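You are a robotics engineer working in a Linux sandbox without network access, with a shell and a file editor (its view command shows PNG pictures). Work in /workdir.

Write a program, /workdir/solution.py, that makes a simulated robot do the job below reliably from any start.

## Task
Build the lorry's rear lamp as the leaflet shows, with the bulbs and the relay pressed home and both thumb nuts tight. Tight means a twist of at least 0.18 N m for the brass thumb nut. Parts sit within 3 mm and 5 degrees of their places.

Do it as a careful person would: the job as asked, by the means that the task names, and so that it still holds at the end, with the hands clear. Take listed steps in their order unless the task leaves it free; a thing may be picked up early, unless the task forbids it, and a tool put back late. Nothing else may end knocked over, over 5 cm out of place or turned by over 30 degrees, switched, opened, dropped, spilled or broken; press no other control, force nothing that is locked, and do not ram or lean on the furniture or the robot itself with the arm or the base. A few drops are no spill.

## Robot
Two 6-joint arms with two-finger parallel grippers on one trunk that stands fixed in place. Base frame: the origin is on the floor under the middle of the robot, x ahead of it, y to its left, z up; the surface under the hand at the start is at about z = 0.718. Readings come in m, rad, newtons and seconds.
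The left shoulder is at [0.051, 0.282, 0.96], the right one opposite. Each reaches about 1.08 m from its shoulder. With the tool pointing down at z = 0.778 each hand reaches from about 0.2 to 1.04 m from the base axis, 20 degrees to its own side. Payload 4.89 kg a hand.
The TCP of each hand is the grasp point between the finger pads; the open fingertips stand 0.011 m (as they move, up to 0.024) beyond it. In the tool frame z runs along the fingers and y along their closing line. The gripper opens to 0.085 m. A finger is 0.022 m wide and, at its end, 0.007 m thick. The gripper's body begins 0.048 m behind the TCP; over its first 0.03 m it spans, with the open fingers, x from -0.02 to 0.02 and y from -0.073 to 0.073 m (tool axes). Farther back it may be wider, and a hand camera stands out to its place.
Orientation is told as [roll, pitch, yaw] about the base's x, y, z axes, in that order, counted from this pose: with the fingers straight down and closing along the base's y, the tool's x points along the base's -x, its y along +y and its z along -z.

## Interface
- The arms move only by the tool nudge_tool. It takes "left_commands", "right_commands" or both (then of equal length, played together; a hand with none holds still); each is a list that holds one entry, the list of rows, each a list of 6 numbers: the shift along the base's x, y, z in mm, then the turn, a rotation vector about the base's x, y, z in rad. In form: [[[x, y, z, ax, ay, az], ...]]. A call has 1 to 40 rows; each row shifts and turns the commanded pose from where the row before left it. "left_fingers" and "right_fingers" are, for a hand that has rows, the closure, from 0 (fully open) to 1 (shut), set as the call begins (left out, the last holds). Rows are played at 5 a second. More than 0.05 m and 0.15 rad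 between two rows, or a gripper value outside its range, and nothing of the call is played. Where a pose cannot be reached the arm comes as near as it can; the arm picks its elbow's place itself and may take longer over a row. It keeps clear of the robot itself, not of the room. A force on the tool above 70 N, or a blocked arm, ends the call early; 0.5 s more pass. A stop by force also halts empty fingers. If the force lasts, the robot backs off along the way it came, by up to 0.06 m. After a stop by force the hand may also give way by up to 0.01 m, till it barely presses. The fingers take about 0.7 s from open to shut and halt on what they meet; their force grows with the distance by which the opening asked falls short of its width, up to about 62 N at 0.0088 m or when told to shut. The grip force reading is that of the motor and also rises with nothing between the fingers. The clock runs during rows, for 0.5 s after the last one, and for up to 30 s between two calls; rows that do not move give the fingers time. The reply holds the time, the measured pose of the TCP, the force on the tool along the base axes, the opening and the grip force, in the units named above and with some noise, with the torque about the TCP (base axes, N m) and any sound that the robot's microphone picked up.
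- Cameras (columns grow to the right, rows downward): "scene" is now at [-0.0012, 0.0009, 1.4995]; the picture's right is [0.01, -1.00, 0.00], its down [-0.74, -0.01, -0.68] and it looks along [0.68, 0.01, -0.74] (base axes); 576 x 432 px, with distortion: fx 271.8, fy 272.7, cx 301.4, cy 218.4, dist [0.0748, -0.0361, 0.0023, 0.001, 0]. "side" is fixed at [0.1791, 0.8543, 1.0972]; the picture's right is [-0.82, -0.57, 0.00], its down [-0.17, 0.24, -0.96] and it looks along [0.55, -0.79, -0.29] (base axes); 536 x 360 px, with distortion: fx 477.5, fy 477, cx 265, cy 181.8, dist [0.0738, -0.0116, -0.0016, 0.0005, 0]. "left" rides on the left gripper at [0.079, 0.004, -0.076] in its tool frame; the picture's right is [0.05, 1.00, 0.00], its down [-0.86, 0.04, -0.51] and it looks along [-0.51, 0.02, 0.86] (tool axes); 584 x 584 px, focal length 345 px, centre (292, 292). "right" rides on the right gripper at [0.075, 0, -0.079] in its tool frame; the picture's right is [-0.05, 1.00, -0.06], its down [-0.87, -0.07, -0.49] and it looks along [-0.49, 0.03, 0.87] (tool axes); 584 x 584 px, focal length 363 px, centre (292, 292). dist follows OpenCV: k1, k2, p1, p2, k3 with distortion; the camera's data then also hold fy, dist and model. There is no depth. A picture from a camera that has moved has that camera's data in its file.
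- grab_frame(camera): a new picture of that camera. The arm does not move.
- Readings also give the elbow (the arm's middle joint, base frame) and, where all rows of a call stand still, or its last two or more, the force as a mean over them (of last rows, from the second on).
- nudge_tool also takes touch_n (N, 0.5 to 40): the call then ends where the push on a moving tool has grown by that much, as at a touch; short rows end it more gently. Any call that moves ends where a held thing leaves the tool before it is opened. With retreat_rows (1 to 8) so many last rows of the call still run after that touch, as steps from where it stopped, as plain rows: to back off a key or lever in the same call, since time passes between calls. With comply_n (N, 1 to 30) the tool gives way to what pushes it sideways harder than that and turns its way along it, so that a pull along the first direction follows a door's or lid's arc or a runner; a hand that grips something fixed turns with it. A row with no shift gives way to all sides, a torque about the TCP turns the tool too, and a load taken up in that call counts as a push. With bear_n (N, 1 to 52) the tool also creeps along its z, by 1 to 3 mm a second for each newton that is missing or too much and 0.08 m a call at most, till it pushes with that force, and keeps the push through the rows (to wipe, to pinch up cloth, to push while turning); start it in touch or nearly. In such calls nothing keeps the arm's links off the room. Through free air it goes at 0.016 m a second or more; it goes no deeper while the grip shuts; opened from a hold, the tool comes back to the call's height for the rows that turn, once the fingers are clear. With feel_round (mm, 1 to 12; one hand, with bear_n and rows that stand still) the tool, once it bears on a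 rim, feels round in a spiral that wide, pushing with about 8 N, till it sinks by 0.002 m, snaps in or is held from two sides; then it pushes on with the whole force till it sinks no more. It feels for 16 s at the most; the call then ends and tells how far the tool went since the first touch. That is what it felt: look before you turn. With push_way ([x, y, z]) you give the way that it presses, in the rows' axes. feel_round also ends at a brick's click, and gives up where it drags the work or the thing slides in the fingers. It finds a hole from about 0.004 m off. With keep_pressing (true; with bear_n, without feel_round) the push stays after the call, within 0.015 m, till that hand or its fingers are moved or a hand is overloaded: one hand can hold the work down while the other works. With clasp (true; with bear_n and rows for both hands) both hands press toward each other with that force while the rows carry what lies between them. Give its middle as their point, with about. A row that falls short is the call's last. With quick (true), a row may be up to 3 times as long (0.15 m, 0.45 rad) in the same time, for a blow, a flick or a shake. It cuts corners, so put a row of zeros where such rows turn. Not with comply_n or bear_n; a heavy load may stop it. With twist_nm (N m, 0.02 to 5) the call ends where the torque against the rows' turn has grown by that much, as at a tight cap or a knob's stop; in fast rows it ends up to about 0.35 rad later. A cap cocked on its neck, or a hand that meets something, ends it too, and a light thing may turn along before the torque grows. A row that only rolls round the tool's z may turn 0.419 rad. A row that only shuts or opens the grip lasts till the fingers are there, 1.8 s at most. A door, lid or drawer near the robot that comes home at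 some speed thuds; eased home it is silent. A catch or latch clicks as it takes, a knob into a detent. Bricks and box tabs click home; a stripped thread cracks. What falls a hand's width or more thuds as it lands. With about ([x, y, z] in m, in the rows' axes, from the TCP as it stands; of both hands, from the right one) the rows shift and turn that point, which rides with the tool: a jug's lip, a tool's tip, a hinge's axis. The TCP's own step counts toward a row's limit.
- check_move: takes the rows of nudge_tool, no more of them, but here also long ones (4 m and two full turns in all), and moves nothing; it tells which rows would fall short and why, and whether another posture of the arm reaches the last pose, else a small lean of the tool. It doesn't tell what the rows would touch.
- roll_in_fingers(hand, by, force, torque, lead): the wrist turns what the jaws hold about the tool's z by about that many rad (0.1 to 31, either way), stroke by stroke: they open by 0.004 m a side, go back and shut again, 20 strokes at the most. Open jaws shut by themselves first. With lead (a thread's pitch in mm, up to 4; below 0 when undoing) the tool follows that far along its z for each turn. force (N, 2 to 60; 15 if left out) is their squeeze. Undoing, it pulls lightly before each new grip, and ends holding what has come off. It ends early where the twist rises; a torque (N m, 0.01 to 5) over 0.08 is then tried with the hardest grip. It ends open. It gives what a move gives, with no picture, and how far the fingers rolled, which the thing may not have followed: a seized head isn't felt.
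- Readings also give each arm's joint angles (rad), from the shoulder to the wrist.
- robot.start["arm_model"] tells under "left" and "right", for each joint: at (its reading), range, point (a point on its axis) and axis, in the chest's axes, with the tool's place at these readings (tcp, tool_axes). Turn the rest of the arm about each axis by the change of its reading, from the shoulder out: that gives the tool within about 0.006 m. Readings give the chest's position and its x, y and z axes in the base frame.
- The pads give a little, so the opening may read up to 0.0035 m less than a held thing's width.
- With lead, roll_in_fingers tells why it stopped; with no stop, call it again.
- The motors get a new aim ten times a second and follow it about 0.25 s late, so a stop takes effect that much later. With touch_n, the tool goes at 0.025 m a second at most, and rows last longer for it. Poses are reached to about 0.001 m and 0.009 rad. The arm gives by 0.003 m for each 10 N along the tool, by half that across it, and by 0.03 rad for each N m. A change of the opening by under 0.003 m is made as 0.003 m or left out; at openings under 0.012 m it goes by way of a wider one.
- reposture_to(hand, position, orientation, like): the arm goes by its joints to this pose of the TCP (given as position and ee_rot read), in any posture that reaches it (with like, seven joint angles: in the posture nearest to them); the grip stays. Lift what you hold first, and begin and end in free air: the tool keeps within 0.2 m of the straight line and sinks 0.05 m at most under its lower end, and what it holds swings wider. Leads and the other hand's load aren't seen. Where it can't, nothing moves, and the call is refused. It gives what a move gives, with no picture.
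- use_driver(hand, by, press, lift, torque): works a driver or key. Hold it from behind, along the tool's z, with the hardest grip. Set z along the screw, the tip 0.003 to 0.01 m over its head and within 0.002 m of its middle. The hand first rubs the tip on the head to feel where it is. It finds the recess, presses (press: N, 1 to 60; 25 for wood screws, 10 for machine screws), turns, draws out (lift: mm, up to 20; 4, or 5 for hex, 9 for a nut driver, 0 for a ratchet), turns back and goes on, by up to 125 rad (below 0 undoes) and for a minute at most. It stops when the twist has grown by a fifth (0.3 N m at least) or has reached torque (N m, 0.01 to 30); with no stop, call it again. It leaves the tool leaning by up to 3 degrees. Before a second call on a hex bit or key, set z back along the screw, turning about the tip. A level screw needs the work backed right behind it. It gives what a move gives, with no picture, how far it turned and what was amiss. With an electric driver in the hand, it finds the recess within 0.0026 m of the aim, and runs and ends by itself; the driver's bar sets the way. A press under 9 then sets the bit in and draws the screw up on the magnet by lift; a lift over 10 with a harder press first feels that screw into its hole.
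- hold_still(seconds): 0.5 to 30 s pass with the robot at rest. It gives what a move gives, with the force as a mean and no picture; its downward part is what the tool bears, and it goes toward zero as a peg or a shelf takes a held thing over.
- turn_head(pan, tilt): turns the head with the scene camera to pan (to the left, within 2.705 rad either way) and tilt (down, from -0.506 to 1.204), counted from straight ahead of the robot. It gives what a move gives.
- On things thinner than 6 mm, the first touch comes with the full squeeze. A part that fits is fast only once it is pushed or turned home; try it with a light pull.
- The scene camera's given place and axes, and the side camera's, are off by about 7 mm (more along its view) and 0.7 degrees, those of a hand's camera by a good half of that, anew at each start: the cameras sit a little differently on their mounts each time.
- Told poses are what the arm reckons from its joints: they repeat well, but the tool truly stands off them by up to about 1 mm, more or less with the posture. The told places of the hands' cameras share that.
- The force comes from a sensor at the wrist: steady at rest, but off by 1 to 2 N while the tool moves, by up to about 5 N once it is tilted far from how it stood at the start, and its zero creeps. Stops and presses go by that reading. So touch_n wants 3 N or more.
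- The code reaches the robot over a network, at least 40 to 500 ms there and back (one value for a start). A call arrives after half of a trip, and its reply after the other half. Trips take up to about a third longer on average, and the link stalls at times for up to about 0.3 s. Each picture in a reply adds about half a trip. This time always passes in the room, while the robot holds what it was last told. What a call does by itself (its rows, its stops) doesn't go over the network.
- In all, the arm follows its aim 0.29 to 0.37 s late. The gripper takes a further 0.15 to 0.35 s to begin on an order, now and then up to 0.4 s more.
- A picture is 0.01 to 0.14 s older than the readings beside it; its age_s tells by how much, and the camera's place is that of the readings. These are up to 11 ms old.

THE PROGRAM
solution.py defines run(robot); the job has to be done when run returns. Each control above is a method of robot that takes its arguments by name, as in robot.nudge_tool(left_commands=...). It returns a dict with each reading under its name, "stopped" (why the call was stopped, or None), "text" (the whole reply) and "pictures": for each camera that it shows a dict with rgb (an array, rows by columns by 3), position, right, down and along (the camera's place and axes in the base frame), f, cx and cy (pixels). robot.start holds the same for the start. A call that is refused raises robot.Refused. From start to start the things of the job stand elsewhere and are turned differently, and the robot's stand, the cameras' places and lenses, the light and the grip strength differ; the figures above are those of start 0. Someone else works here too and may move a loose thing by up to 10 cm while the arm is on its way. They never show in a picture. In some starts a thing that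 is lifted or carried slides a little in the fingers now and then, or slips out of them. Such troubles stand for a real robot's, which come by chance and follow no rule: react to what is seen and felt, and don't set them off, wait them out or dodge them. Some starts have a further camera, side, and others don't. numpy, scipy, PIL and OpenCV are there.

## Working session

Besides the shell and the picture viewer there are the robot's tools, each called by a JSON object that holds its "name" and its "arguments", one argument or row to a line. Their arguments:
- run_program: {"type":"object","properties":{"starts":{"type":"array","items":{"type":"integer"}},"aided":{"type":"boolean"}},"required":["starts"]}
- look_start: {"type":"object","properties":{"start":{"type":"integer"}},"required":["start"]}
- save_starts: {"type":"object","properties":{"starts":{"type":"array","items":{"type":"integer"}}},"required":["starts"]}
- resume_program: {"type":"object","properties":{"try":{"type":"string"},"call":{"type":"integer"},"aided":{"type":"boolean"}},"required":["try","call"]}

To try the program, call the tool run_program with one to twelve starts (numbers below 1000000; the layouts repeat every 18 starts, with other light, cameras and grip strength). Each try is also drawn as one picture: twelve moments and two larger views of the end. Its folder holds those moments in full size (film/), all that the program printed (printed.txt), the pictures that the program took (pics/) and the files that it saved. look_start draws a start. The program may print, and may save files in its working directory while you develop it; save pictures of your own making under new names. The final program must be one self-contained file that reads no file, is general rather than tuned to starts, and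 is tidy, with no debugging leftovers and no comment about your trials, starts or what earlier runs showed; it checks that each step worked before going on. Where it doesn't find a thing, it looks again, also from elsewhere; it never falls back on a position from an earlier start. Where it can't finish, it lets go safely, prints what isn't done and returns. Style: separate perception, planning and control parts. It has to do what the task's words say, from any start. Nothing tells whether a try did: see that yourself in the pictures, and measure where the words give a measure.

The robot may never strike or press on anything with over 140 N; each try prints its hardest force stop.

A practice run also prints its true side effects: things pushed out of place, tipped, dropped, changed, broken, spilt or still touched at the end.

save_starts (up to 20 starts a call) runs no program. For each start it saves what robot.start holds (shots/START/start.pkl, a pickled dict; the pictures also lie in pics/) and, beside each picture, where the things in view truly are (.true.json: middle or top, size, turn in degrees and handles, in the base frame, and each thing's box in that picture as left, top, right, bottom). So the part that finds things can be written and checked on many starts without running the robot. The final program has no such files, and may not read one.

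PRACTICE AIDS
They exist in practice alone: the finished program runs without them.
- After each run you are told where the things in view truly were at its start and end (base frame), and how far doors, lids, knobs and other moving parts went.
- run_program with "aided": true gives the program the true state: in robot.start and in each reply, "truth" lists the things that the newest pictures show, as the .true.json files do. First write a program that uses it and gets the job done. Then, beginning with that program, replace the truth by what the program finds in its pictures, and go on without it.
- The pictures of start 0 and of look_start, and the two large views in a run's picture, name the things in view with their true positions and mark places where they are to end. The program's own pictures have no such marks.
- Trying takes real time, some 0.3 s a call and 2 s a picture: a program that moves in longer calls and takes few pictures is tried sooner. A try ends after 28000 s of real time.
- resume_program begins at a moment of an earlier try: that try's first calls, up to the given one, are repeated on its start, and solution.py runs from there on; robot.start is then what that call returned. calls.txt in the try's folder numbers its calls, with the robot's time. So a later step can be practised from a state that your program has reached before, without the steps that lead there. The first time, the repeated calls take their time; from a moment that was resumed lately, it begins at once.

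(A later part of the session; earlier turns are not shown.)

```bash
cd /workdir && cat src/g_reach.py src/h_plans.py src/k_control.py
```

```text
# ======================================================================================
# Planning: what an arm reaches, and what is in its way
# ======================================================================================

class Arm:
    """The links of one arm, measured off the robot's own model of it."""

    def __init__(self, model, chest):
        point, axis = chest.to_world(model["point"]), np.array(model["axis"]) @ chest.R.T
        self.shoulder = point[0]
        self.length = sum(norm(cross(point[j] - point[i], axis[1])) for i, j in ((1, 3), (3, 4)))
        self.offset = (point[5] - point[0]) @ axis[1]
        self.wrist = norm(cross(point[6] - point[5], axis[6]))
        self.hand = norm(cross(chest.to_world(model["tcp"]) - point[5], axis[5]))
        self.roll_limit = model["range"][6][1]
        self.outward = EY * np.sign(self.shoulder[1])
        self.berth = Pose((0.45, 0, 1.0) + 0.5 * self.outward, TOOL_DOWN)

    def wrist_axes(self, p, z):
        """The normal of the arm's plane, and the way from the first wrist joint to the tool's axis."""
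        out = flat(p - self.hand * z - self.shoulder)
        normal = heading(bearing(out) + np.arccos(np.clip(self.offset / norm(out), -1, 1)))
        return normal, unit(cross(z, normal))

    def roll(self, tool):
        back = -self.wrist_axes(tool.p, tool.z)[1]
        return float(np.arctan2(cross(back, tool.x) @ tool.z, back @ tool.x))

    def pose(self, p, z, roll):
        x = turn(z * roll) @ -self.wrist_axes(p, z)[1]
        return Pose(p, np.column_stack([x, cross(z, x), z]))

    def spare(self, tool):
        """How much farther the arm could stretch at this pose; below zero where it is out of reach."""
        normal, ahead = self.wrist_axes(tool.p, tool.z)
        span = tool.p - self.hand * tool.z - self.wrist * ahead - self.offset * normal - self.shoulder
        if abs(self.roll(tool)) > self.roll_limit - 0.2 or abs(normal @ tool.z) > 0.9:
            return -1.0
        other_hand = norm(flat(tool.p - self.berth.p * (1, -1, 1)))
        return min(self.length - 0.012 - norm(span), norm(flat(span)) - 0.12, other_hand - 0.24,
                   tool.p @ self.outward + 0.38)

    def balls(self, tool):
        """The wrist and the forearm's end as rows of x, y, z, radius."""
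        normal, ahead = self.wrist_axes(tool.p, tool.z)
        joint = tool.p - self.hand * tool.z - self.wrist * ahead
        centres = [joint + ahead * k for k in (-0.02, 0.04)] + [joint - self.offset * normal * k for k in (0.4, 0.8, 1.1)]
        return np.column_stack([centres, np.full(len(centres), 0.048)])

    def between(self, a, b, stride, swivel=0.12):
        """Poses from a to b, no farther apart than stride and swivel, along which the wrist never winds up."""
        rolls, tilt = (self.roll(a), self.roll(b)), rotvec_of(swing(a.z, b.z))
        sweep = angle_between(self.wrist_axes(a.p, a.z)[0], self.wrist_axes(b.p, b.z)[0])
        count = int(max(norm(b.p - a.p) / stride, (abs(rolls[1] - rolls[0]) + 1.5 * norm(tilt) + sweep) / swivel)) + 1
        return [self.pose(a.p + t * (b.p - a.p), turn(t * tilt) @ a.z, rolls[0] + t * (rolls[1] - rolls[0]))
                for t in np.arange(1, count + 1) / count]


@functools.lru_cache(None)
def hand_balls(opening_mm):
    """The hand as rows of x, y, z, radius in tool axes: points on the fingers, balls in its body and camera."""
    sections = finger_sections(opening_mm * MM)
    at = np.r_[0, 1, 1.25, 1.5, 1.75, 2, 3, 4, 4.25, 4.5, 4.75, 5]
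    slices = np.column_stack([np.interp(at, np.arange(len(sections)), column) for column in sections.T])
    rows = [(half * i, side * y, z, 0) for z, half, inner, outer in slices
            for i in (-1, -0.5, 0, 0.5, 1) for y in (inner, outer) for side in (1, -1)]
    rows += [(0, y, -0.068, 0.02) for y in (-0.02, 0, 0.02)]
    rows += [(0, 0, z, 0.044) for z in np.arange(-0.125, -0.28, -0.035)]
    rows += [(x, y, -0.1, 0.023) for x in (0.082, 0.05, -0.04) for y in (-0.008, 0.008)]
    return np.array(rows)


def room_for(arm, tool, opening, obstacles, load=None, beside=False):
    """The least gap between the obstacles and the wrist, the hand and its load (points in tool axes).

    With `beside`, what lies wholly below the hand doesn't count.
    """
    balls = hand_balls(round(opening / MM))
    if load is not None:
        balls = np.vstack([balls, np.pad(load, ((0, 0), (0, 1)))])
    balls = np.vstack([np.column_stack([tool.to_world(balls[:, :3]), balls[:, 3]]), arm.balls(tool)])
    gaps = obstacles.distances(balls[:, :3], balls[:, 2].min() if beside else -np.inf) - balls[:, 3]
    return float(gaps.min())


def route(arm, start, goal, obstacles, opening, load=None):
    """Corners of a way up from the start, across and down to the goal: the lowest one that is clear."""
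    def gap(tool):
        return room_for(arm, tool, opening, obstacles, load) if arm.spare(tool) > -0.01 else -1.0

    def raised(tool, height):
        up = tool.shifted(EZ * max(height - tool.p[2], 0))
        return up.shifted(unit(flat(arm.shoulder - up.p)) * np.clip(-1.3 * arm.spare(up), 0, 0.06))

    at_ends, across, best = min(0.02, gap(start), gap(goal)) - 0.003, 0.012 if load is None else 0.03, (-np.inf, None)
    for drawn_in, rise in itertools.product((0, 0.12), (0, 0.025, 0.05, 0.08, 0.12, 0.18)):
        height = max(start.p[2], goal.p[2]) + rise
        corners = [raised(start, height), raised(goal, height), goal]
        if drawn_in:
            corners[1:1] = [corner.shifted(-drawn_in * EX) for corner in corners[:2]]
        up, *over, down = (min(map(gap, arm.between(a, b, 0.02, 0.2))) for a, b in zip([start] + corners, corners))
        margin = min(up - at_ends, min(over) - across, down - at_ends)
        if margin >= 0:
            return corners
        if margin > best[0]:
            best = margin, corners
    return best[1]


# ======================================================================================
# Planning: views, grips and where to put things
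# ======================================================================================

def plan_view(arm, camera, site, target, distance, yaw, tilt, row):
    """A tool pose from which the hand's camera sees the target, as near to this distance, yaw and tilt as can be."""
    skyline, screens = site.skyline(), Obstacles(site.others)
    sideways = cross(unit(flat(target - arm.shoulder)), EZ)
    choices = itertools.product((0, 8, 16, 24, 32, 40, 50), (0, 20, -20, 40, -40, 65, -65, 90, -90, 130, -130),
                                (0, 15, 30, 50, 80))
    for lean, spin, farther in sorted(choices, key=lambda choice: 2 * choice[0] + abs(choice[1]) + 0.5 * choice[2]):
        R = turn(sideways * lean * DEG) @ turn(EZ * (yaw + spin * DEG)) @ turn(tilt) @ TOOL_DOWN
        tool = Pose(target - R @ (unit(camera.R @ [0, row, 1]) * (distance + farther * MM) + camera.p), R)
        sight = np.linspace(target, tool.to_world(camera.p), 20)[5:]
        if arm.spare(tool) > 0 and room_for(arm, tool, OPEN, skyline) > 0.012 and screens.distances(sight).min() > 0.005:
            return tool
    return None


Stance = namedtuple("Stance", "cost tool opening")
Transfer = namedtuple("Transfer", "cost arm grip pick put place")


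def way_up(tool):
    """The direction nearest to straight up that runs along the finger pads."""
    return unit(EZ - tool.y * tool.y[2])


def strain(arm, tool):
    """How awkward a pose is for an arm."""
    tilt = np.arccos(np.clip(-tool.z[2], -1, 1))
    spare = arm.spare(tool) if tilt < 62 * DEG and abs(tool.y[2]) < 0.5 else -1
    if spare < 0:
        return np.inf
    return ((tilt / (40 * DEG)) ** 2 + 0.4 * (arm.roll(tool) / np.pi) ** 2 + max(0, 1 - spare / 0.03)
            + max(0, -2 * arm.outward @ tool.p))


def crowding(gap, ample):
    """The cost of a narrow gap. The fingers may brush a thing only where nothing else will do."""
    return (ample / max(gap, 1.2 * MM)) ** 2 + 8 * max(1.2 - gap / MM, 0) if gap > -1.5 * MM else np.inf


def best_stance(arm, tools, width, obstacles, shunned=()):
    """Of these tool poses round a thing of this width, the easiest and least crowded, with the opening to use."""
    best = Stance(np.inf, None, None)
    for cost, tool in sorted(((strain(arm, tool), tool) for tool in tools), key=lambda option: option[0]):
        if cost + 0.15 >= best.cost:
            break
        cost += sum(3 for other in shunned if norm(other.p - tool.p) < 0.015 and norm(other.R - tool.R) < 0.5)
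        cost += crowding(room_for(arm, tool, width, obstacles), 2 * MM)
        if cost >= best.cost:
            continue
        for margin, price in ((16 * MM, 0.0), (10 * MM, 0.3), (6 * MM, 1.2)) if width else ((0, 0),):
            opening = min(width + margin, OPEN)
            beside = min(room_for(arm, tool.shifted(way_up(tool) * rise), opening, obstacles, beside=True)
                         for rise in (0, 0.025))
            total = cost + price + crowding(beside, 5 * MM)
            if total < best.cost:
                best = Stance(total, tool, opening)
            if beside > 9 * MM:
                break
    return best


def stances(holds, kind, place, obstacles, shunned=()):
    """For each pair of arm and grip that can take or leave a part at this place, the best way to."""
    pose = place.at(place.release)
    if kind.is_round:
        pose = Pose(pose.p, turn(EZ * bearing(pose.z)) @ turn(EY * angle_between(pose.z, EZ)))
    spun = [pose @ spin for spin in kind.spins]
    found = {(arm, grip): best_stance(arm, [at @ grip.pose for at in spun], grip.width, obstacles, shunned)
             for arm, grip in holds}
    return {hold: stance for hold, stance in found.items() if stance.tool}


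def transfers(picks, puts, place):
    return [Transfer(grip.cost + pick.cost + puts[arm, grip].cost, arm, grip, pick, puts[arm, grip], place)
            for (arm, grip), pick in picks.items() if (arm, grip) in puts]


def elbow_room(site, part):
    """How far a part's middle is from the nearest thing beside it."""
    if not part.pose:
        return -1.0
    return site.obstacles(part).distances(part.middle[None], above=site.floor(part.middle)[2] + MM)[0]


def free_spots(site, part, near):
    """Roomy points of the table in front of the board, the nearest first."""
    spots = site.floor(np.array([site.at(x, y).p for x in range(-330, 331, 55) for y in (-160, -210)]))
    room = site.obstacles(part).distances(spots + 3 * MM * EZ, above=spots[0, 2] + MM)
    costs = np.linalg.norm(spots - near, axis=1) + 10 * np.maximum(0.085 - room, 0)
    return spots[np.argsort(costs)]


def stopovers(site, part):
    """Places in the open where a part can be put down for a new grip, the upright ones first."""
    kind, pose, spot = part.kind, part.pose, free_spots(site, part, part.middle)[0]
    if kind is site.kit.bezel:
        return [Place(site.cradle)]
    spin = turn(EZ * np.round(np.arctan2(pose.y[2], -pose.x[2]) / (90 * DEG)) * 90 * DEG)
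    tilts = {min(kind.tilts, key=lambda tilt: abs(tilt - near)) for near in (0, 90, angle_between(pose.z, EZ) / DEG)}
    return [Place(kind.resting(rest.R @ spin, spot)) for rest in kind.rests(sorted(tilts), range(0, 360, 45))]


def plan_transfer(arms, site, part, seat, shunned=()):
    """The next leg of a part's way to its seat: straight there, or to where it can be gripped better."""
    kind, obstacles, detour = part.kind, site.obstacles(part), 3.0
    holds = list(itertools.product(arms, kind.grips))
    picks = stances(holds, kind, Place(part.pose), obstacles, shunned)
    options = [(leg.cost, leg) for leg in transfers(picks, stances(picks, kind, seat, obstacles), seat)]
    if min((cost for cost, _ in options), default=np.inf) > 2.5 * detour:
        to_go = {hold: stance.cost for hold, stance in stances(holds, kind, seat, obstacles).items()}
        for place in stopovers(site, part):
            there = stances(holds, kind, place, obstacles)
            onward = detour + min((there[arm, grip].cost + grip.cost + to_go[arm, grip]
                                   for arm, grip in there.keys() & to_go.keys()), default=40.0)
            to_go.update({hold: min(stance.cost + onward, to_go.get(hold, np.inf)) for hold, stance in there.items()})
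            options += [(leg.cost + onward, leg) for leg in transfers(picks, there, place)]
    return min(options, key=lambda option: option[0], default=(0, None))[1]


def plan_aside(arm, grip, site, part):
    """Where an arm can put down the part that it holds: at a stopover, or else just as it is held."""
    obstacles, here = site.obstacles(part), {(arm, grip): Stance(0, None, None)}
    legs = [leg for place in stopovers(site, part)
            for leg in transfers(here, stances(here, part.kind, place, obstacles), place)]
    if not legs:
        pose = part.kind.resting(part.pose.R, free_spots(site, part, part.middle)[0])
        legs = transfers(here, {(arm, grip): Stance(0, pose @ grip.pose, min(grip.width + 0.01, OPEN))}, Place(pose))
    return min(legs, key=lambda leg: leg.cost - 5 * leg.place.pose.z[2])


def clear_of(tool, kind, pose):
    """The pose on the way up from a grip at which the fingertips are well above the part."""
    top = pose.to_world(kind.points)[:, 2].max()
    tips = tool.to_world(hand_balls(0)[:, :3])[:, 2].min()
    return tool.shifted(way_up(tool) * (top - tips + 0.016))


def wiggle(tool, depth):
    """A slow path down by this much in small loops and swivels, on which a part finds its way over a rim."""
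    seconds = np.arange(1, 120) / 5
    fade = np.clip(np.minimum(seconds, seconds[-1] - seconds), 0, 1)
    x, y, yaw = fade * np.sin(2 * np.pi * seconds / np.array([[1.7], [2.3], [3.1]]))
    shifts = np.column_stack([1.5 * MM * x, 1.5 * MM * y, -depth * seconds / seconds[-1]])
    return [tool.shifted(shift).turned(turn(EZ * swivel * 0.7 * DEG)) for shift, swivel in zip(shifts, yaw)]


# ======================================================================================
# Control
# ======================================================================================

REST = np.zeros(6)
SQUEEZE = 5 * MM
TABLE_HEIGHT = 0.72


class Mishap(Exception):
    """A move didn't go as planned; it is worth looking and trying again."""


class Trouble(Exception):
    """The job can't go on."""


class Hand:
    """Moves one arm, works its fingers and takes its pictures.

    `part` is what it holds, by `grip`, at the pose `held` in tool axes and with the fingers `width` apart.
    """

    def __init__(self, robot, side, readings):
        self.robot, self.side, self.readings = robot, side, readings
        self.arm = Arm(readings["arm_model"][side], Pose(readings["chest position"], np.array(readings["chest axes"]).T))
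        self.mount_error, self.bias, self.heard = Pose(), np.zeros(3), ""
        self.part = self.grip = self.held = self.width = None
        self.aim = self.tool
        self.camera = self.tool.inverse() @ View(readings["pictures"][side]).told

    def reading(self, name):
        return np.array(self.readings[f"{self.side}_{name}"])

    @property
    def tool(self):
        axes = Rotation.from_euler("xyz", self.reading("ee_rot")).as_matrix() @ TOOL_DOWN
        return Pose(self.reading("position") + self.bias, axes)

    opening = property(lambda self: float(self.reading("opening")))
    force = property(lambda self: self.reading("wrist_force"))
    holds = property(lambda self: self.opening > self.width - 3 * MM and self.reading("gripper_force") > 6)
    load = property(lambda self: self.held.to_world(self.part.kind.points) if self.part else None)

    def call(self, control, **arguments):
        """Runs one of the robot's controls. Gives why it stopped early, or None."""
        reply = getattr(self.robot, control)(**arguments)
        self.readings.update(reply)
        self.heard = str(reply.get("heard") or "")
        return reply["stopped"]

    def play(self, rows, opening=None, **how):
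        if opening is not None:
            how[f"{self.side}_fingers"] = float(np.clip(1 - opening / OPEN, 0, 1))
        return self.call("nudge_tool", **{f"{self.side}_commands": [np.array(rows, float).tolist()]}, **how)

    def move(self, corners, stride=0.04, rest=0, **how):
        """Goes through the corners, pausing at each. Gives why it stopped early, or None."""
        poses = [self.aim]
        for corner in corners:
            if norm(corner.p - poses[-1].p) + norm(corner.R - poses[-1].R) > 1e-6:
                poses += poses[1:][-1:]
                poses += self.arm.between(poses[-1], corner, stride, 0.3 if how.get("quick") else 0.13)
        return self.follow(poses[1:], rest, **how)

    def follow(self, path, rest=0, **how):
        """Goes through the poses of a path, five in a second. Gives why it stopped early, or None."""
        poses = [self.aim] + path
        rows = [np.r_[(b.p - a.p) / MM, rotvec_of(b.R @ a.R.T)] for a, b in zip(poses, poses[1:])] + [REST] * rest
        for first in range(0, len(rows), 40):
            stopped = self.play(rows[first:first + 40], **how)
            if stopped:
                self.aim = self.tool
                return stopped
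        self.aim = poses[-1]
        return None

    def shift(self, by, **how):
        return self.move([self.aim.shifted(by)], **how)

    def settle(self, within=0.6 * MM):
        """Trims the arm until it stands at its aim."""
        for gain in (1.0, 0.7, 0.5):
            miss, skew = self.aim.p - self.tool.p, rotvec_of(self.aim.R @ self.tool.R.T)
            if norm(miss) < within and norm(skew) < 0.008:
                return
            row = gain * np.r_[miss / MM, skew]
            self.play([row / max(1, norm(miss) / 0.04, norm(skew) / 0.12), REST])

    def set_fingers(self, opening):
        self.play([REST] * 2, opening)
        self.play([REST])

    def look(self):
        picture = self.robot.grab_frame(camera=self.side)["pictures"][self.side]
        return View(dict(picture, position=picture["position"] + self.bias), self.mount_error, self.tool, self.opening)


class Arms:
    """Both arms, of which one works while the other waits at its berth."""

    def __init__(self, robot):
        readings = dict(robot.start)
        self.hands = [Hand(robot, side, readings) for side in ("left", "right")]
        self.skyline = Obstacles([Solid.box(((0, 2), (-2, 2), (0, TABLE_HEIGHT + 0.1)))])
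        self.working = None

    def hand_of(self, arm):
        return next(hand for hand in self.hands if hand.arm is arm)

    def nearest(self, point):
        return min(self.hands, key=lambda hand: norm(hand.arm.shoulder - point) - 0.08 * (hand is self.working))

    def park(self, hand):
        hand.move(route(hand.arm, hand.aim, hand.arm.berth, self.skyline, OPEN), 0.05, quick=True)

    def travel(self, hand, goal, obstacles, opening=None):
        """Takes a hand round the obstacles to a pose, gently if it holds something."""
        if self.working not in (None, hand):
            self.park(self.working)
        self.working = hand
        corners = route(hand.arm, hand.aim, goal, obstacles, max(hand.opening, opening or 0), hand.load)
        if hand.part:
            stopped = hand.move(corners, 0.03, rest=1)
        else:
            stopped = hand.move(corners, 0.05, rest=1, opening=opening, quick=True)
        if stopped:
            raise Mishap(stopped)
```

```bash
cd /workdir && cat src/m_scout.py src/n_fitter.py src/z_job.py
```

```text
class Scout:
    """Takes the cameras to where they are needed and keeps the site up to date."""

    # For the left hand: x and y in the housing's drawing, distance, yaw, tilts about the base's x and y, picture row.
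    CALIBRATION = [(-20, 0, 0.30, 0, 0, 0, 0.0), (-20, 0, 0.25, 0, 0, -22, -0.25), (-20, 0, 0.25, 0, -25, 0, -0.25),
                   (-20, 0, 0.21, 0, 0, 0, -0.45), (-20, 0, 0.27, -80, 0, 0, -0.25), (-20, 0, 0.25, -150, 0, 0, -0.25),
                   (-20, 0, 0.25, -40, 0, 15, -0.25), (-20, 0, 0.25, 70, 0, 0, -0.25), (-30, -170, 0.35, 0, 0, 15, -0.2),
                   (-220, -120, 0.35, 0, 0, 15, -0.2), (-220, 80, 0.35, 0, 0, 15, -0.2)]
    SURVEY = [(-60, 130), (-60, -190), (-260, -170), (-430, -150), (-430, 50), (-250, 40), (-290, 240), (-440, 240)]

    def __init__(self, robot, arms):
        self.robot, self.arms, self.site = robot, arms, None

    def look(self, hand, target, distance, yaw=0, tilt=(0, 0), row=-0.25):
        """A list of one view of the target, or of none if the hand can't get one."""
        mirror = hand.arm.outward[1]
        tool = plan_view(hand.arm, hand.camera, self.site, target, distance, mirror * yaw * DEG,
                         np.array([mirror * tilt[0], tilt[1], 0]) * DEG, row)
        if tool is None:
            return []
        self.arms.travel(hand, tool, self.site.skyline(), OPEN)
        return [hand.look()]

    def overview(self):
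        """The head camera's picture, with the arms out of the way, and the housing's rough pose in it."""
        for hand in self.arms.hands:
            self.arms.park(hand)
        for head in (None, (0.0, 0.85), (0.25, 0.75), (-0.25, 0.95)):
            if head:
                self.robot.turn_head(pan=head[0], tilt=head[1])
            view = View(self.robot.grab_frame(camera="scene")["pictures"]["scene"])
            pose, score = spot_housing(view, TABLE_HEIGHT + 0.02)
            if score > 0.4:
                return view, pose
        raise Trouble("the lamp's housing is not to be seen")

    def measure_housing(self, hand):
        """Calibrates a hand's camera on the housing. Gives the housing's pose and the kit's scale."""
        guess = self.site.housing
        for farther in (0.0, 0.04, 0.02):
            views = []
            for x, y, distance, yaw, *tilt, row in self.CALIBRATION:
                target = guess.to_world(np.array([hand.arm.outward[1] * x, y, 0]) * self.site.kit.mm)
                views += self.look(hand, target, distance + farther, yaw, tilt, row)
            hand.mount_error, pose, scale, scores = calibrate(views, guess)
            if (scores > 0.35).sum() >= 7:
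                return pose, scale
            guess = self.overview()[1]
        raise Trouble("the lamp's housing can't be measured")

    def set_up(self):
        """Finds the housing, what stands round it, and the parts."""
        overview, pose = self.overview()
        self.site, views = Site(pose, Kit(0.97)), []
        for hand in reversed(self.arms.hands):
            pose, scale = self.measure_housing(hand)
            if not views:
                self.site = Site(pose, Kit(scale))
            elif norm(self.site.frame.p - pose.p) < 4 * MM:
                hand.bias = self.site.frame.p - pose.p
                hand.aim = hand.aim.shifted(hand.bias)
                frame = Pose(self.site.frame.p, turn(EZ * bearing(pose.x + self.site.frame.x)))
                self.site = Site(frame, Kit((scale + self.site.kit.scale) / 2))
            self.arms.skyline = self.site.skyline()
            views += self.survey(hand)
        site = self.site
        site.others = [find_leaflet(site, best_views(views, site.at(0, 230).p, 0.2, 8))] + find_cloth(site, overview)
        self.follow_housing()
        self.take_stock(views, site.parts)
        return site

    def take_stock(self, views, parts):
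        """Finds these parts afresh, kind by kind, in views of the whole table."""
        site = self.site
        for part in parts:
            part.pose = None
        for thorough, kind in itertools.product((False, True), dict.fromkeys(part.kind for part in site.parts)):
            missing = [part for part in parts if part.kind is kind and not part.pose]
            tiles = self.tiles(site.cradle.p, 0.16) if kind is site.kit.bezel and not thorough else self.tiles()
            if missing:
                find_parts(site, missing, views, tiles, thorough)

    def follow_housing(self):
        """Looks whether the housing, which lies loose, has moved, and notes where to."""
        site = self.site
        for reach in (0.0, 0.03, 0.12):
            views = self.look(self.arms.working, site.housing.p, 0.28 + 0.5 * reach, row=-0.15)
            pose = housing_near(site, views, reach)
            if pose:
                if norm(pose.p - site.housing.p) > 0.4 * MM or angle_between(pose.x, site.housing.x) > 0.15 * DEG:
                    site.move_housing(pose)
                return
        raise Trouble("the lamp's housing is no longer to be seen")

    def survey(self, hand, yaw=0):
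        return [view for x, y in self.SURVEY
                for view in self.look(hand, self.site.at(hand.arm.outward[1] * x, y, -15).p, 0.3, yaw, (0, 15), -0.2)]

    def tiles(self, near=np.zeros(3), within=np.inf):
        """The middles of squares that cover the table, or the part of it near a point."""
        spots = [self.site.at(x, y).p for x in range(-495, 590, 90) for y in range(-300, 420, 90) if abs(x) > 160 or y < 250]
        return [self.site.floor(spot) for spot in spots if norm(flat(spot - near)) < within]

    def whereabouts(self, part, last):
        """Where a part may be: where it last was, the likeliest places round there, then those all over the table."""
        if last:
            yield last
        for attempt in range(0 if last else 2, 5):
            if attempt < 2:
                hand, spot = self.arms.nearest(last.p), self.site.floor(part.kind.middle(last))
                views = [view for yaw, tilt in ((-45, 15), (45, 15), (0, -10))
                         for view in self.look(hand, spot, 0.3, yaw + 50 * attempt, (0, tilt), -0.15)]
                tiles = self.tiles(spot, 0.19)
            else:
                views = [view for hand in self.arms.hands for view in self.survey(hand, 30 * (attempt % 3 - 1))]
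                tiles = self.tiles()
                self.take_stock(views, [part] + [other for other in self.site.parts if not other.seated])
                if part.pose:
                    yield part.pose
            for thorough in (False, True):
                for pose, _ in candidates(self.site, [part], views, tiles, thorough)[:2]:
                    yield pose

    def close_ups(self, part, aside):
        """A steep view of a part, and a slanting one from about the side on which its tilt shows best."""
        hand, distance = self.arms.nearest(part.middle), 0.175 + 0.55 * part.kind.radius
        across = hand.arm.outward[1] * wrap(2 * bearing(part.pose.z) + np.pi) / 2 / DEG
        yaw = aside + (across if abs(part.pose.z[2]) < 0.7 else 30)
        slanting = self.look(hand, part.middle, distance + 0.02, yaw, (0, -20), -0.2)
        return self.look(hand, part.middle, distance, yaw - np.copysign(70, yaw), (0, 0), -0.3) + slanting

    def inspect(self, part, earlier_looks):
        """Measures a part from close by, each time from other sides, and searches for it if it isn't where it was."""
        tried = []
        for guess in self.whereabouts(part, part.pose):
            spot = part.kind.middle(guess)
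            looks = sum(norm(spot - other) < 0.008 for other in tried)
            part.pose = guess
            views = self.close_ups(part, (0, -25, 25)[(earlier_looks + looks) % 3]) if looks < 3 else []
            part.pose = examine(self.site, part, views) if views else None
            if part.pose:
                return
            tried.append(spot)
        raise Trouble(f"a {part.kind.name} is not to be found")

    def sees_in(self, part, seat, height=0.0):
        """Whether the working hand, from where it is, sees the part at this height in its seat."""
        view = self.arms.working.look()
        self.follow_housing()
        part.pose = seat.at(height)
        return seen_at(self.site.kit, part.kind, part.pose, mask_lenses(self.site, part, view))


class Fitter:
    """Picks parts up, sets them in, presses them home and tightens them."""

    NUT_TORQUE = 0.3
    HARDEST_PRESS = 54.0

    def __init__(self, arms, scout):
        self.arms, self.scout, self.site, self.kit = arms, scout, scout.site, scout.site.kit

    def bring(self, part, seat):
        """Takes a part to its seat, with as many looks and new grips as that needs."""
        shunned, why = [], "it kept needing a new grip"
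        for attempt in range(12):
            try:
                self.scout.inspect(part, attempt)
                if part.is_in(seat):
                    return
                plan = plan_transfer([hand.arm for hand in self.arms.hands], self.site, part, seat, shunned)
                if plan is None:
                    raise Mishap("no grip has room")
                shunned.append(plan.pick.tool)
                hand = self.arms.hand_of(plan.arm)
                self.take(hand, part, plan)
                self.set_down(hand, plan)
                if plan.place is seat and self.scout.sees_in(part, seat):
                    return
            except Mishap as mishap:
                why = str(mishap)
                self.let_go()
                self.scout.follow_housing()
        raise Trouble(f"a {part.kind.name} did not get to its seat: {why}")

    def take(self, hand, part, plan):
        """Grips a part, provided it still lies where it was seen."""
        tool, width = plan.pick.tool, plan.grip.width
        self.arms.travel(hand, clear_of(tool, part.kind, part.pose), self.site.obstacles(), plan.pick.opening)
        hand.settle()
        if not seen_at(self.kit, part.kind, part.pose, mask_lenses(self.site, part, hand.look())):
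            raise Mishap("it was no longer where it had been seen")
        if not hand.move([tool], 0.005, touch_n=5):
            hand.settle()
        if norm(hand.tool.p - tool.p) > 3 * MM:
            raise Mishap("the fingers did not get round it")
        hand.set_fingers(width - SQUEEZE)
        if abs(hand.opening - width) > 3 * MM:
            hand.set_fingers(max(plan.pick.opening, hand.opening + 6 * MM))
            raise Mishap("the fingers did not close on it")
        miss = hand.tool.inverse() @ tool
        hand.part, hand.grip, hand.width = part, plan.grip, hand.opening
        hand.held = Pose(miss.p * (1, 0, 1), miss.R) @ plan.grip.pose.inverse()

    def set_down(self, hand, plan):
        """Sets the held part in its place and lets go. What sits fast in its seat, or is the bezel half on, stays there."""
        place = plan.place
        tool = plan.put.tool.shifted(-EZ * place.release) @ (hand.held @ plan.grip.pose).inverse()
        above = tool.shifted(EZ * (place.rim + 0.016))
        is_there = norm(flat(tool.p - hand.aim.p)) < 0.01
        if not is_there or self.draw_out(hand, above):
            self.arms.travel(hand, above, self.site.obstacles(hand.part))
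            height = self.lower(hand, tool, place)
            stays = -4 * MM < height < (place.rim - 6 * MM if place.ledge else place.inside)
            if not stays and self.draw_out(hand, above):
                raise Mishap("it would not go in")
            hand.shift(EZ * max(place.release - height, 0.5 * MM), stride=0.005)
        self.release(hand, plan.put.opening, place.release)

    def draw_out(self, hand, above):
        """Lifts the held part, unless it proves to sit fast. Gives whether it came."""
        start = hand.aim
        if hand.move([above], 0.005, touch_n=7) and hand.holds:
            hand.move([start], 0.005, rest=1)
            return False
        return True

    def lower(self, hand, tool, place):
        """Lowers the held part till it rests, feeling for its seat if it lands short. Gives how high it then is."""
        def height():
            if not hand.holds:
                raise Mishap("it slipped out of the fingers")
            return (hand.tool.p - tool.p)[2]

        def touch_down():
            hand.shift(-EZ * (height() + 0.008), stride=0.003, touch_n=5)

        height()
        stopped = hand.move([tool.shifted(EZ * (place.rim + 0.008))], 0.005, touch_n=5)
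        if not stopped:
            hand.settle()
        for rim in (place.rim, place.ledge) if place.ledge else ():
            stopped = stopped or hand.move([tool.shifted(EZ * (rim + 0.006))], 0.003, touch_n=5)
            stopped = stopped or hand.follow(wiggle(hand.aim, 0.01), touch_n=10)
        touch_down()
        for reach in (4, 6):
            if height() > place.inside:
                hand.play([REST] * 2, bear_n=8, feel_round=reach, push_way=[0, 0, -1])
                hand.aim = Pose(hand.tool.p, hand.aim.R)
                touch_down()
        return height()

    def release(self, hand, opening, drop=0.0):
        """Opens the fingers, notes where the part will rest and lifts the hand clear of it."""
        part, hand.part = hand.part, None
        part.pose = (hand.tool @ hand.held).shifted(-drop * EZ)
        hand.set_fingers(opening)
        hand.move([clear_of(hand.aim, part.kind, part.pose)], 0.012, rest=1)

    def let_go(self):
        """Frees the working hand: what it still holds is put down in the open."""
        hand = self.arms.working
        if hand.part and hand.holds:
            hand.part.pose = hand.tool @ hand.held
            above = plan_aside(hand.arm, hand.grip, self.site, hand.part).put.tool.shifted(0.035 * EZ)
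            hand.move(route(hand.arm, hand.aim, above, self.site.obstacles(hand.part), hand.opening, hand.load), 0.03, 1)
            if hand.holds:
                hand.shift(-0.05 * EZ, stride=0.003, touch_n=5)
        if hand.part:
            self.release(hand, hand.width + 0.012)
        else:
            hand.shift(way_up(hand.aim) * 0.03, stride=0.012)

    def hover_over(self, point, width, part):
        """Brings an upright hand above a point that its fingertips are to reach. Gives the hand and that pose."""
        tools = [Pose(point + EZ * fingertip(width), turn(EZ * yaw * DEG) @ TOOL_DOWN) for yaw in range(0, 360, 15)]
        options = [(best_stance(hand.arm, tools, width, self.site.obstacles(part)), hand) for hand in self.arms.hands]
        stance, hand = min(options, key=lambda option: option[0].cost - (option[1] is self.arms.working))
        if not stance.tool:
            raise Trouble(f"there is no room for the hand at a {part.kind.name}")
        above = clear_of(stance.tool, part.kind, part.pose)
        self.arms.travel(hand, above, self.site.obstacles(), min(stance.opening, width + 0.01))
        hand.play([REST] * 3)
        hand.settle()
        return hand, stance.tool

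    def press_home(self, part, seat):
        """Presses on a part's top with shut fingers, ever harder, till it has snapped in and well beyond."""
        hand, tool = self.hover_over(seat.at(seat.home + part.kind.height).p, 0.0, part)
        above, idle, enough, snapped = hand.aim, hand.force[2], self.HARDEST_PRESS, False

        def feel_top():
            touched = hand.move([tool.shifted(-0.006 * EZ)], 0.002, touch_n=4)
            return (hand.tool.p - tool.p)[2] if touched else -np.inf

        if not -3 * MM < feel_top() < min(4.5 * MM, seat.rim) - seat.home:
            raise Mishap("it did not stand in its socket")
        for _ in range(18):
            stopped = hand.shift(-0.0025 * EZ)
            if not snapped and any(sound in hand.heard for sound in ("snap", "click")):
                snapped, enough = True, min(enough, hand.force[2] - idle + 12)
            if stopped or hand.force[2] - idle > enough:
                break
        hand.move([above], 0.01, rest=1)
        proud = feel_top()
        hand.move([above], 0.01, rest=1)
        if not -3 * MM < proud < (2.2 if snapped else 1.2) * MM:
            raise Mishap("it did not snap home")
        if not self.scout.sees_in(part, seat, seat.home):
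            raise Mishap("it was not seen in its socket")

    def tighten(self, nut, seat):
        """Runs a thumb nut down its stud till it is tight on the bezel."""
        hand, tool = self.hover_over(seat.at(seat.home + 7 * self.kit.mm).p, nut.kind.grips[0].width, nut)
        stopped = None
        for _ in range(6):
            upright = Pose(tool.p, swing(hand.aim.z, -EZ) @ hand.aim.R)
            if hand.move([upright], 0.004, touch_n=5) and norm(hand.tool.p - tool.p) > 3 * MM:
                raise Mishap("the fingers did not get round it")
            hand.settle()
            stopped = hand.call("roll_in_fingers", hand=hand.side, by=20, force=15, torque=self.NUT_TORQUE, lead=1.0)
            hand.aim = hand.tool
            if stopped:
                break
        hand.move([clear_of(hand.aim, nut.kind, seat.pose)], 0.012, rest=1)
        if "torque asked" not in (stopped or ""):
            raise Mishap("it did not come tight")
        if not self.scout.sees_in(nut, seat, seat.home):
            raise Mishap("it was not seen down on the bezel")


# ======================================================================================
# The job
# ======================================================================================

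def leaflet_steps(site):
    """The steps in the leaflet's order, each as its name, the kind and colour of its part, and its seat."""
    for kind, seats in site.seats.items():
        sides = {1: [""], 2: ["left ", "right "], 3: ["left ", "middle ", "right "]}[len(seats)]
        for index, seat in enumerate(seats):
            yield sides[index] + kind.name, kind, LENS_COLOURS[index] if kind is site.kit.lens else None, seat


def do_step(fitter, kind, colour, seat):
    """Fits one part, the one with most room round it, and makes it fast if it is to be."""
    site, kit, why = fitter.site, fitter.kit, None
    loose = [part for part in site.parts if part.kind is kind and not part.seated and colour in (None, part.colour)]
    part = max(loose, key=lambda part: elbow_room(site, part))
    fasten = {kit.bulb: fitter.press_home, kit.relay: fitter.press_home, kit.nut: fitter.tighten}.get(kind)
    for _ in range(3):
        try:
            fitter.bring(part, seat)
            if fasten:
                fasten(part, seat)
            part.seated = True
            return
        except Mishap as mishap:
            why = mishap
            fitter.let_go()
            fitter.scout.follow_housing()
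    raise Trouble(f"a {kind.name} is not fast: {why}")


def run(robot):
    arms, fitter, to_do = Arms(robot), None, ["the whole lamp"]
    try:
        scout = Scout(robot, arms)
        steps = list(leaflet_steps(scout.set_up()))
        fitter, to_do = Fitter(arms, scout), [name for name, *_ in steps]
        for name, *step in steps:
            do_step(fitter, *step)
            to_do.remove(name)
    except (Trouble, Mishap, robot.Refused) as trouble:
        print(f"Stopped: {trouble}.")
        if fitter:
            fitter.let_go()
    if arms.working:
        arms.park(arms.working)
    print("Not done: " + ", ".join(to_do) + "." if to_do else "The lamp is built.")
```

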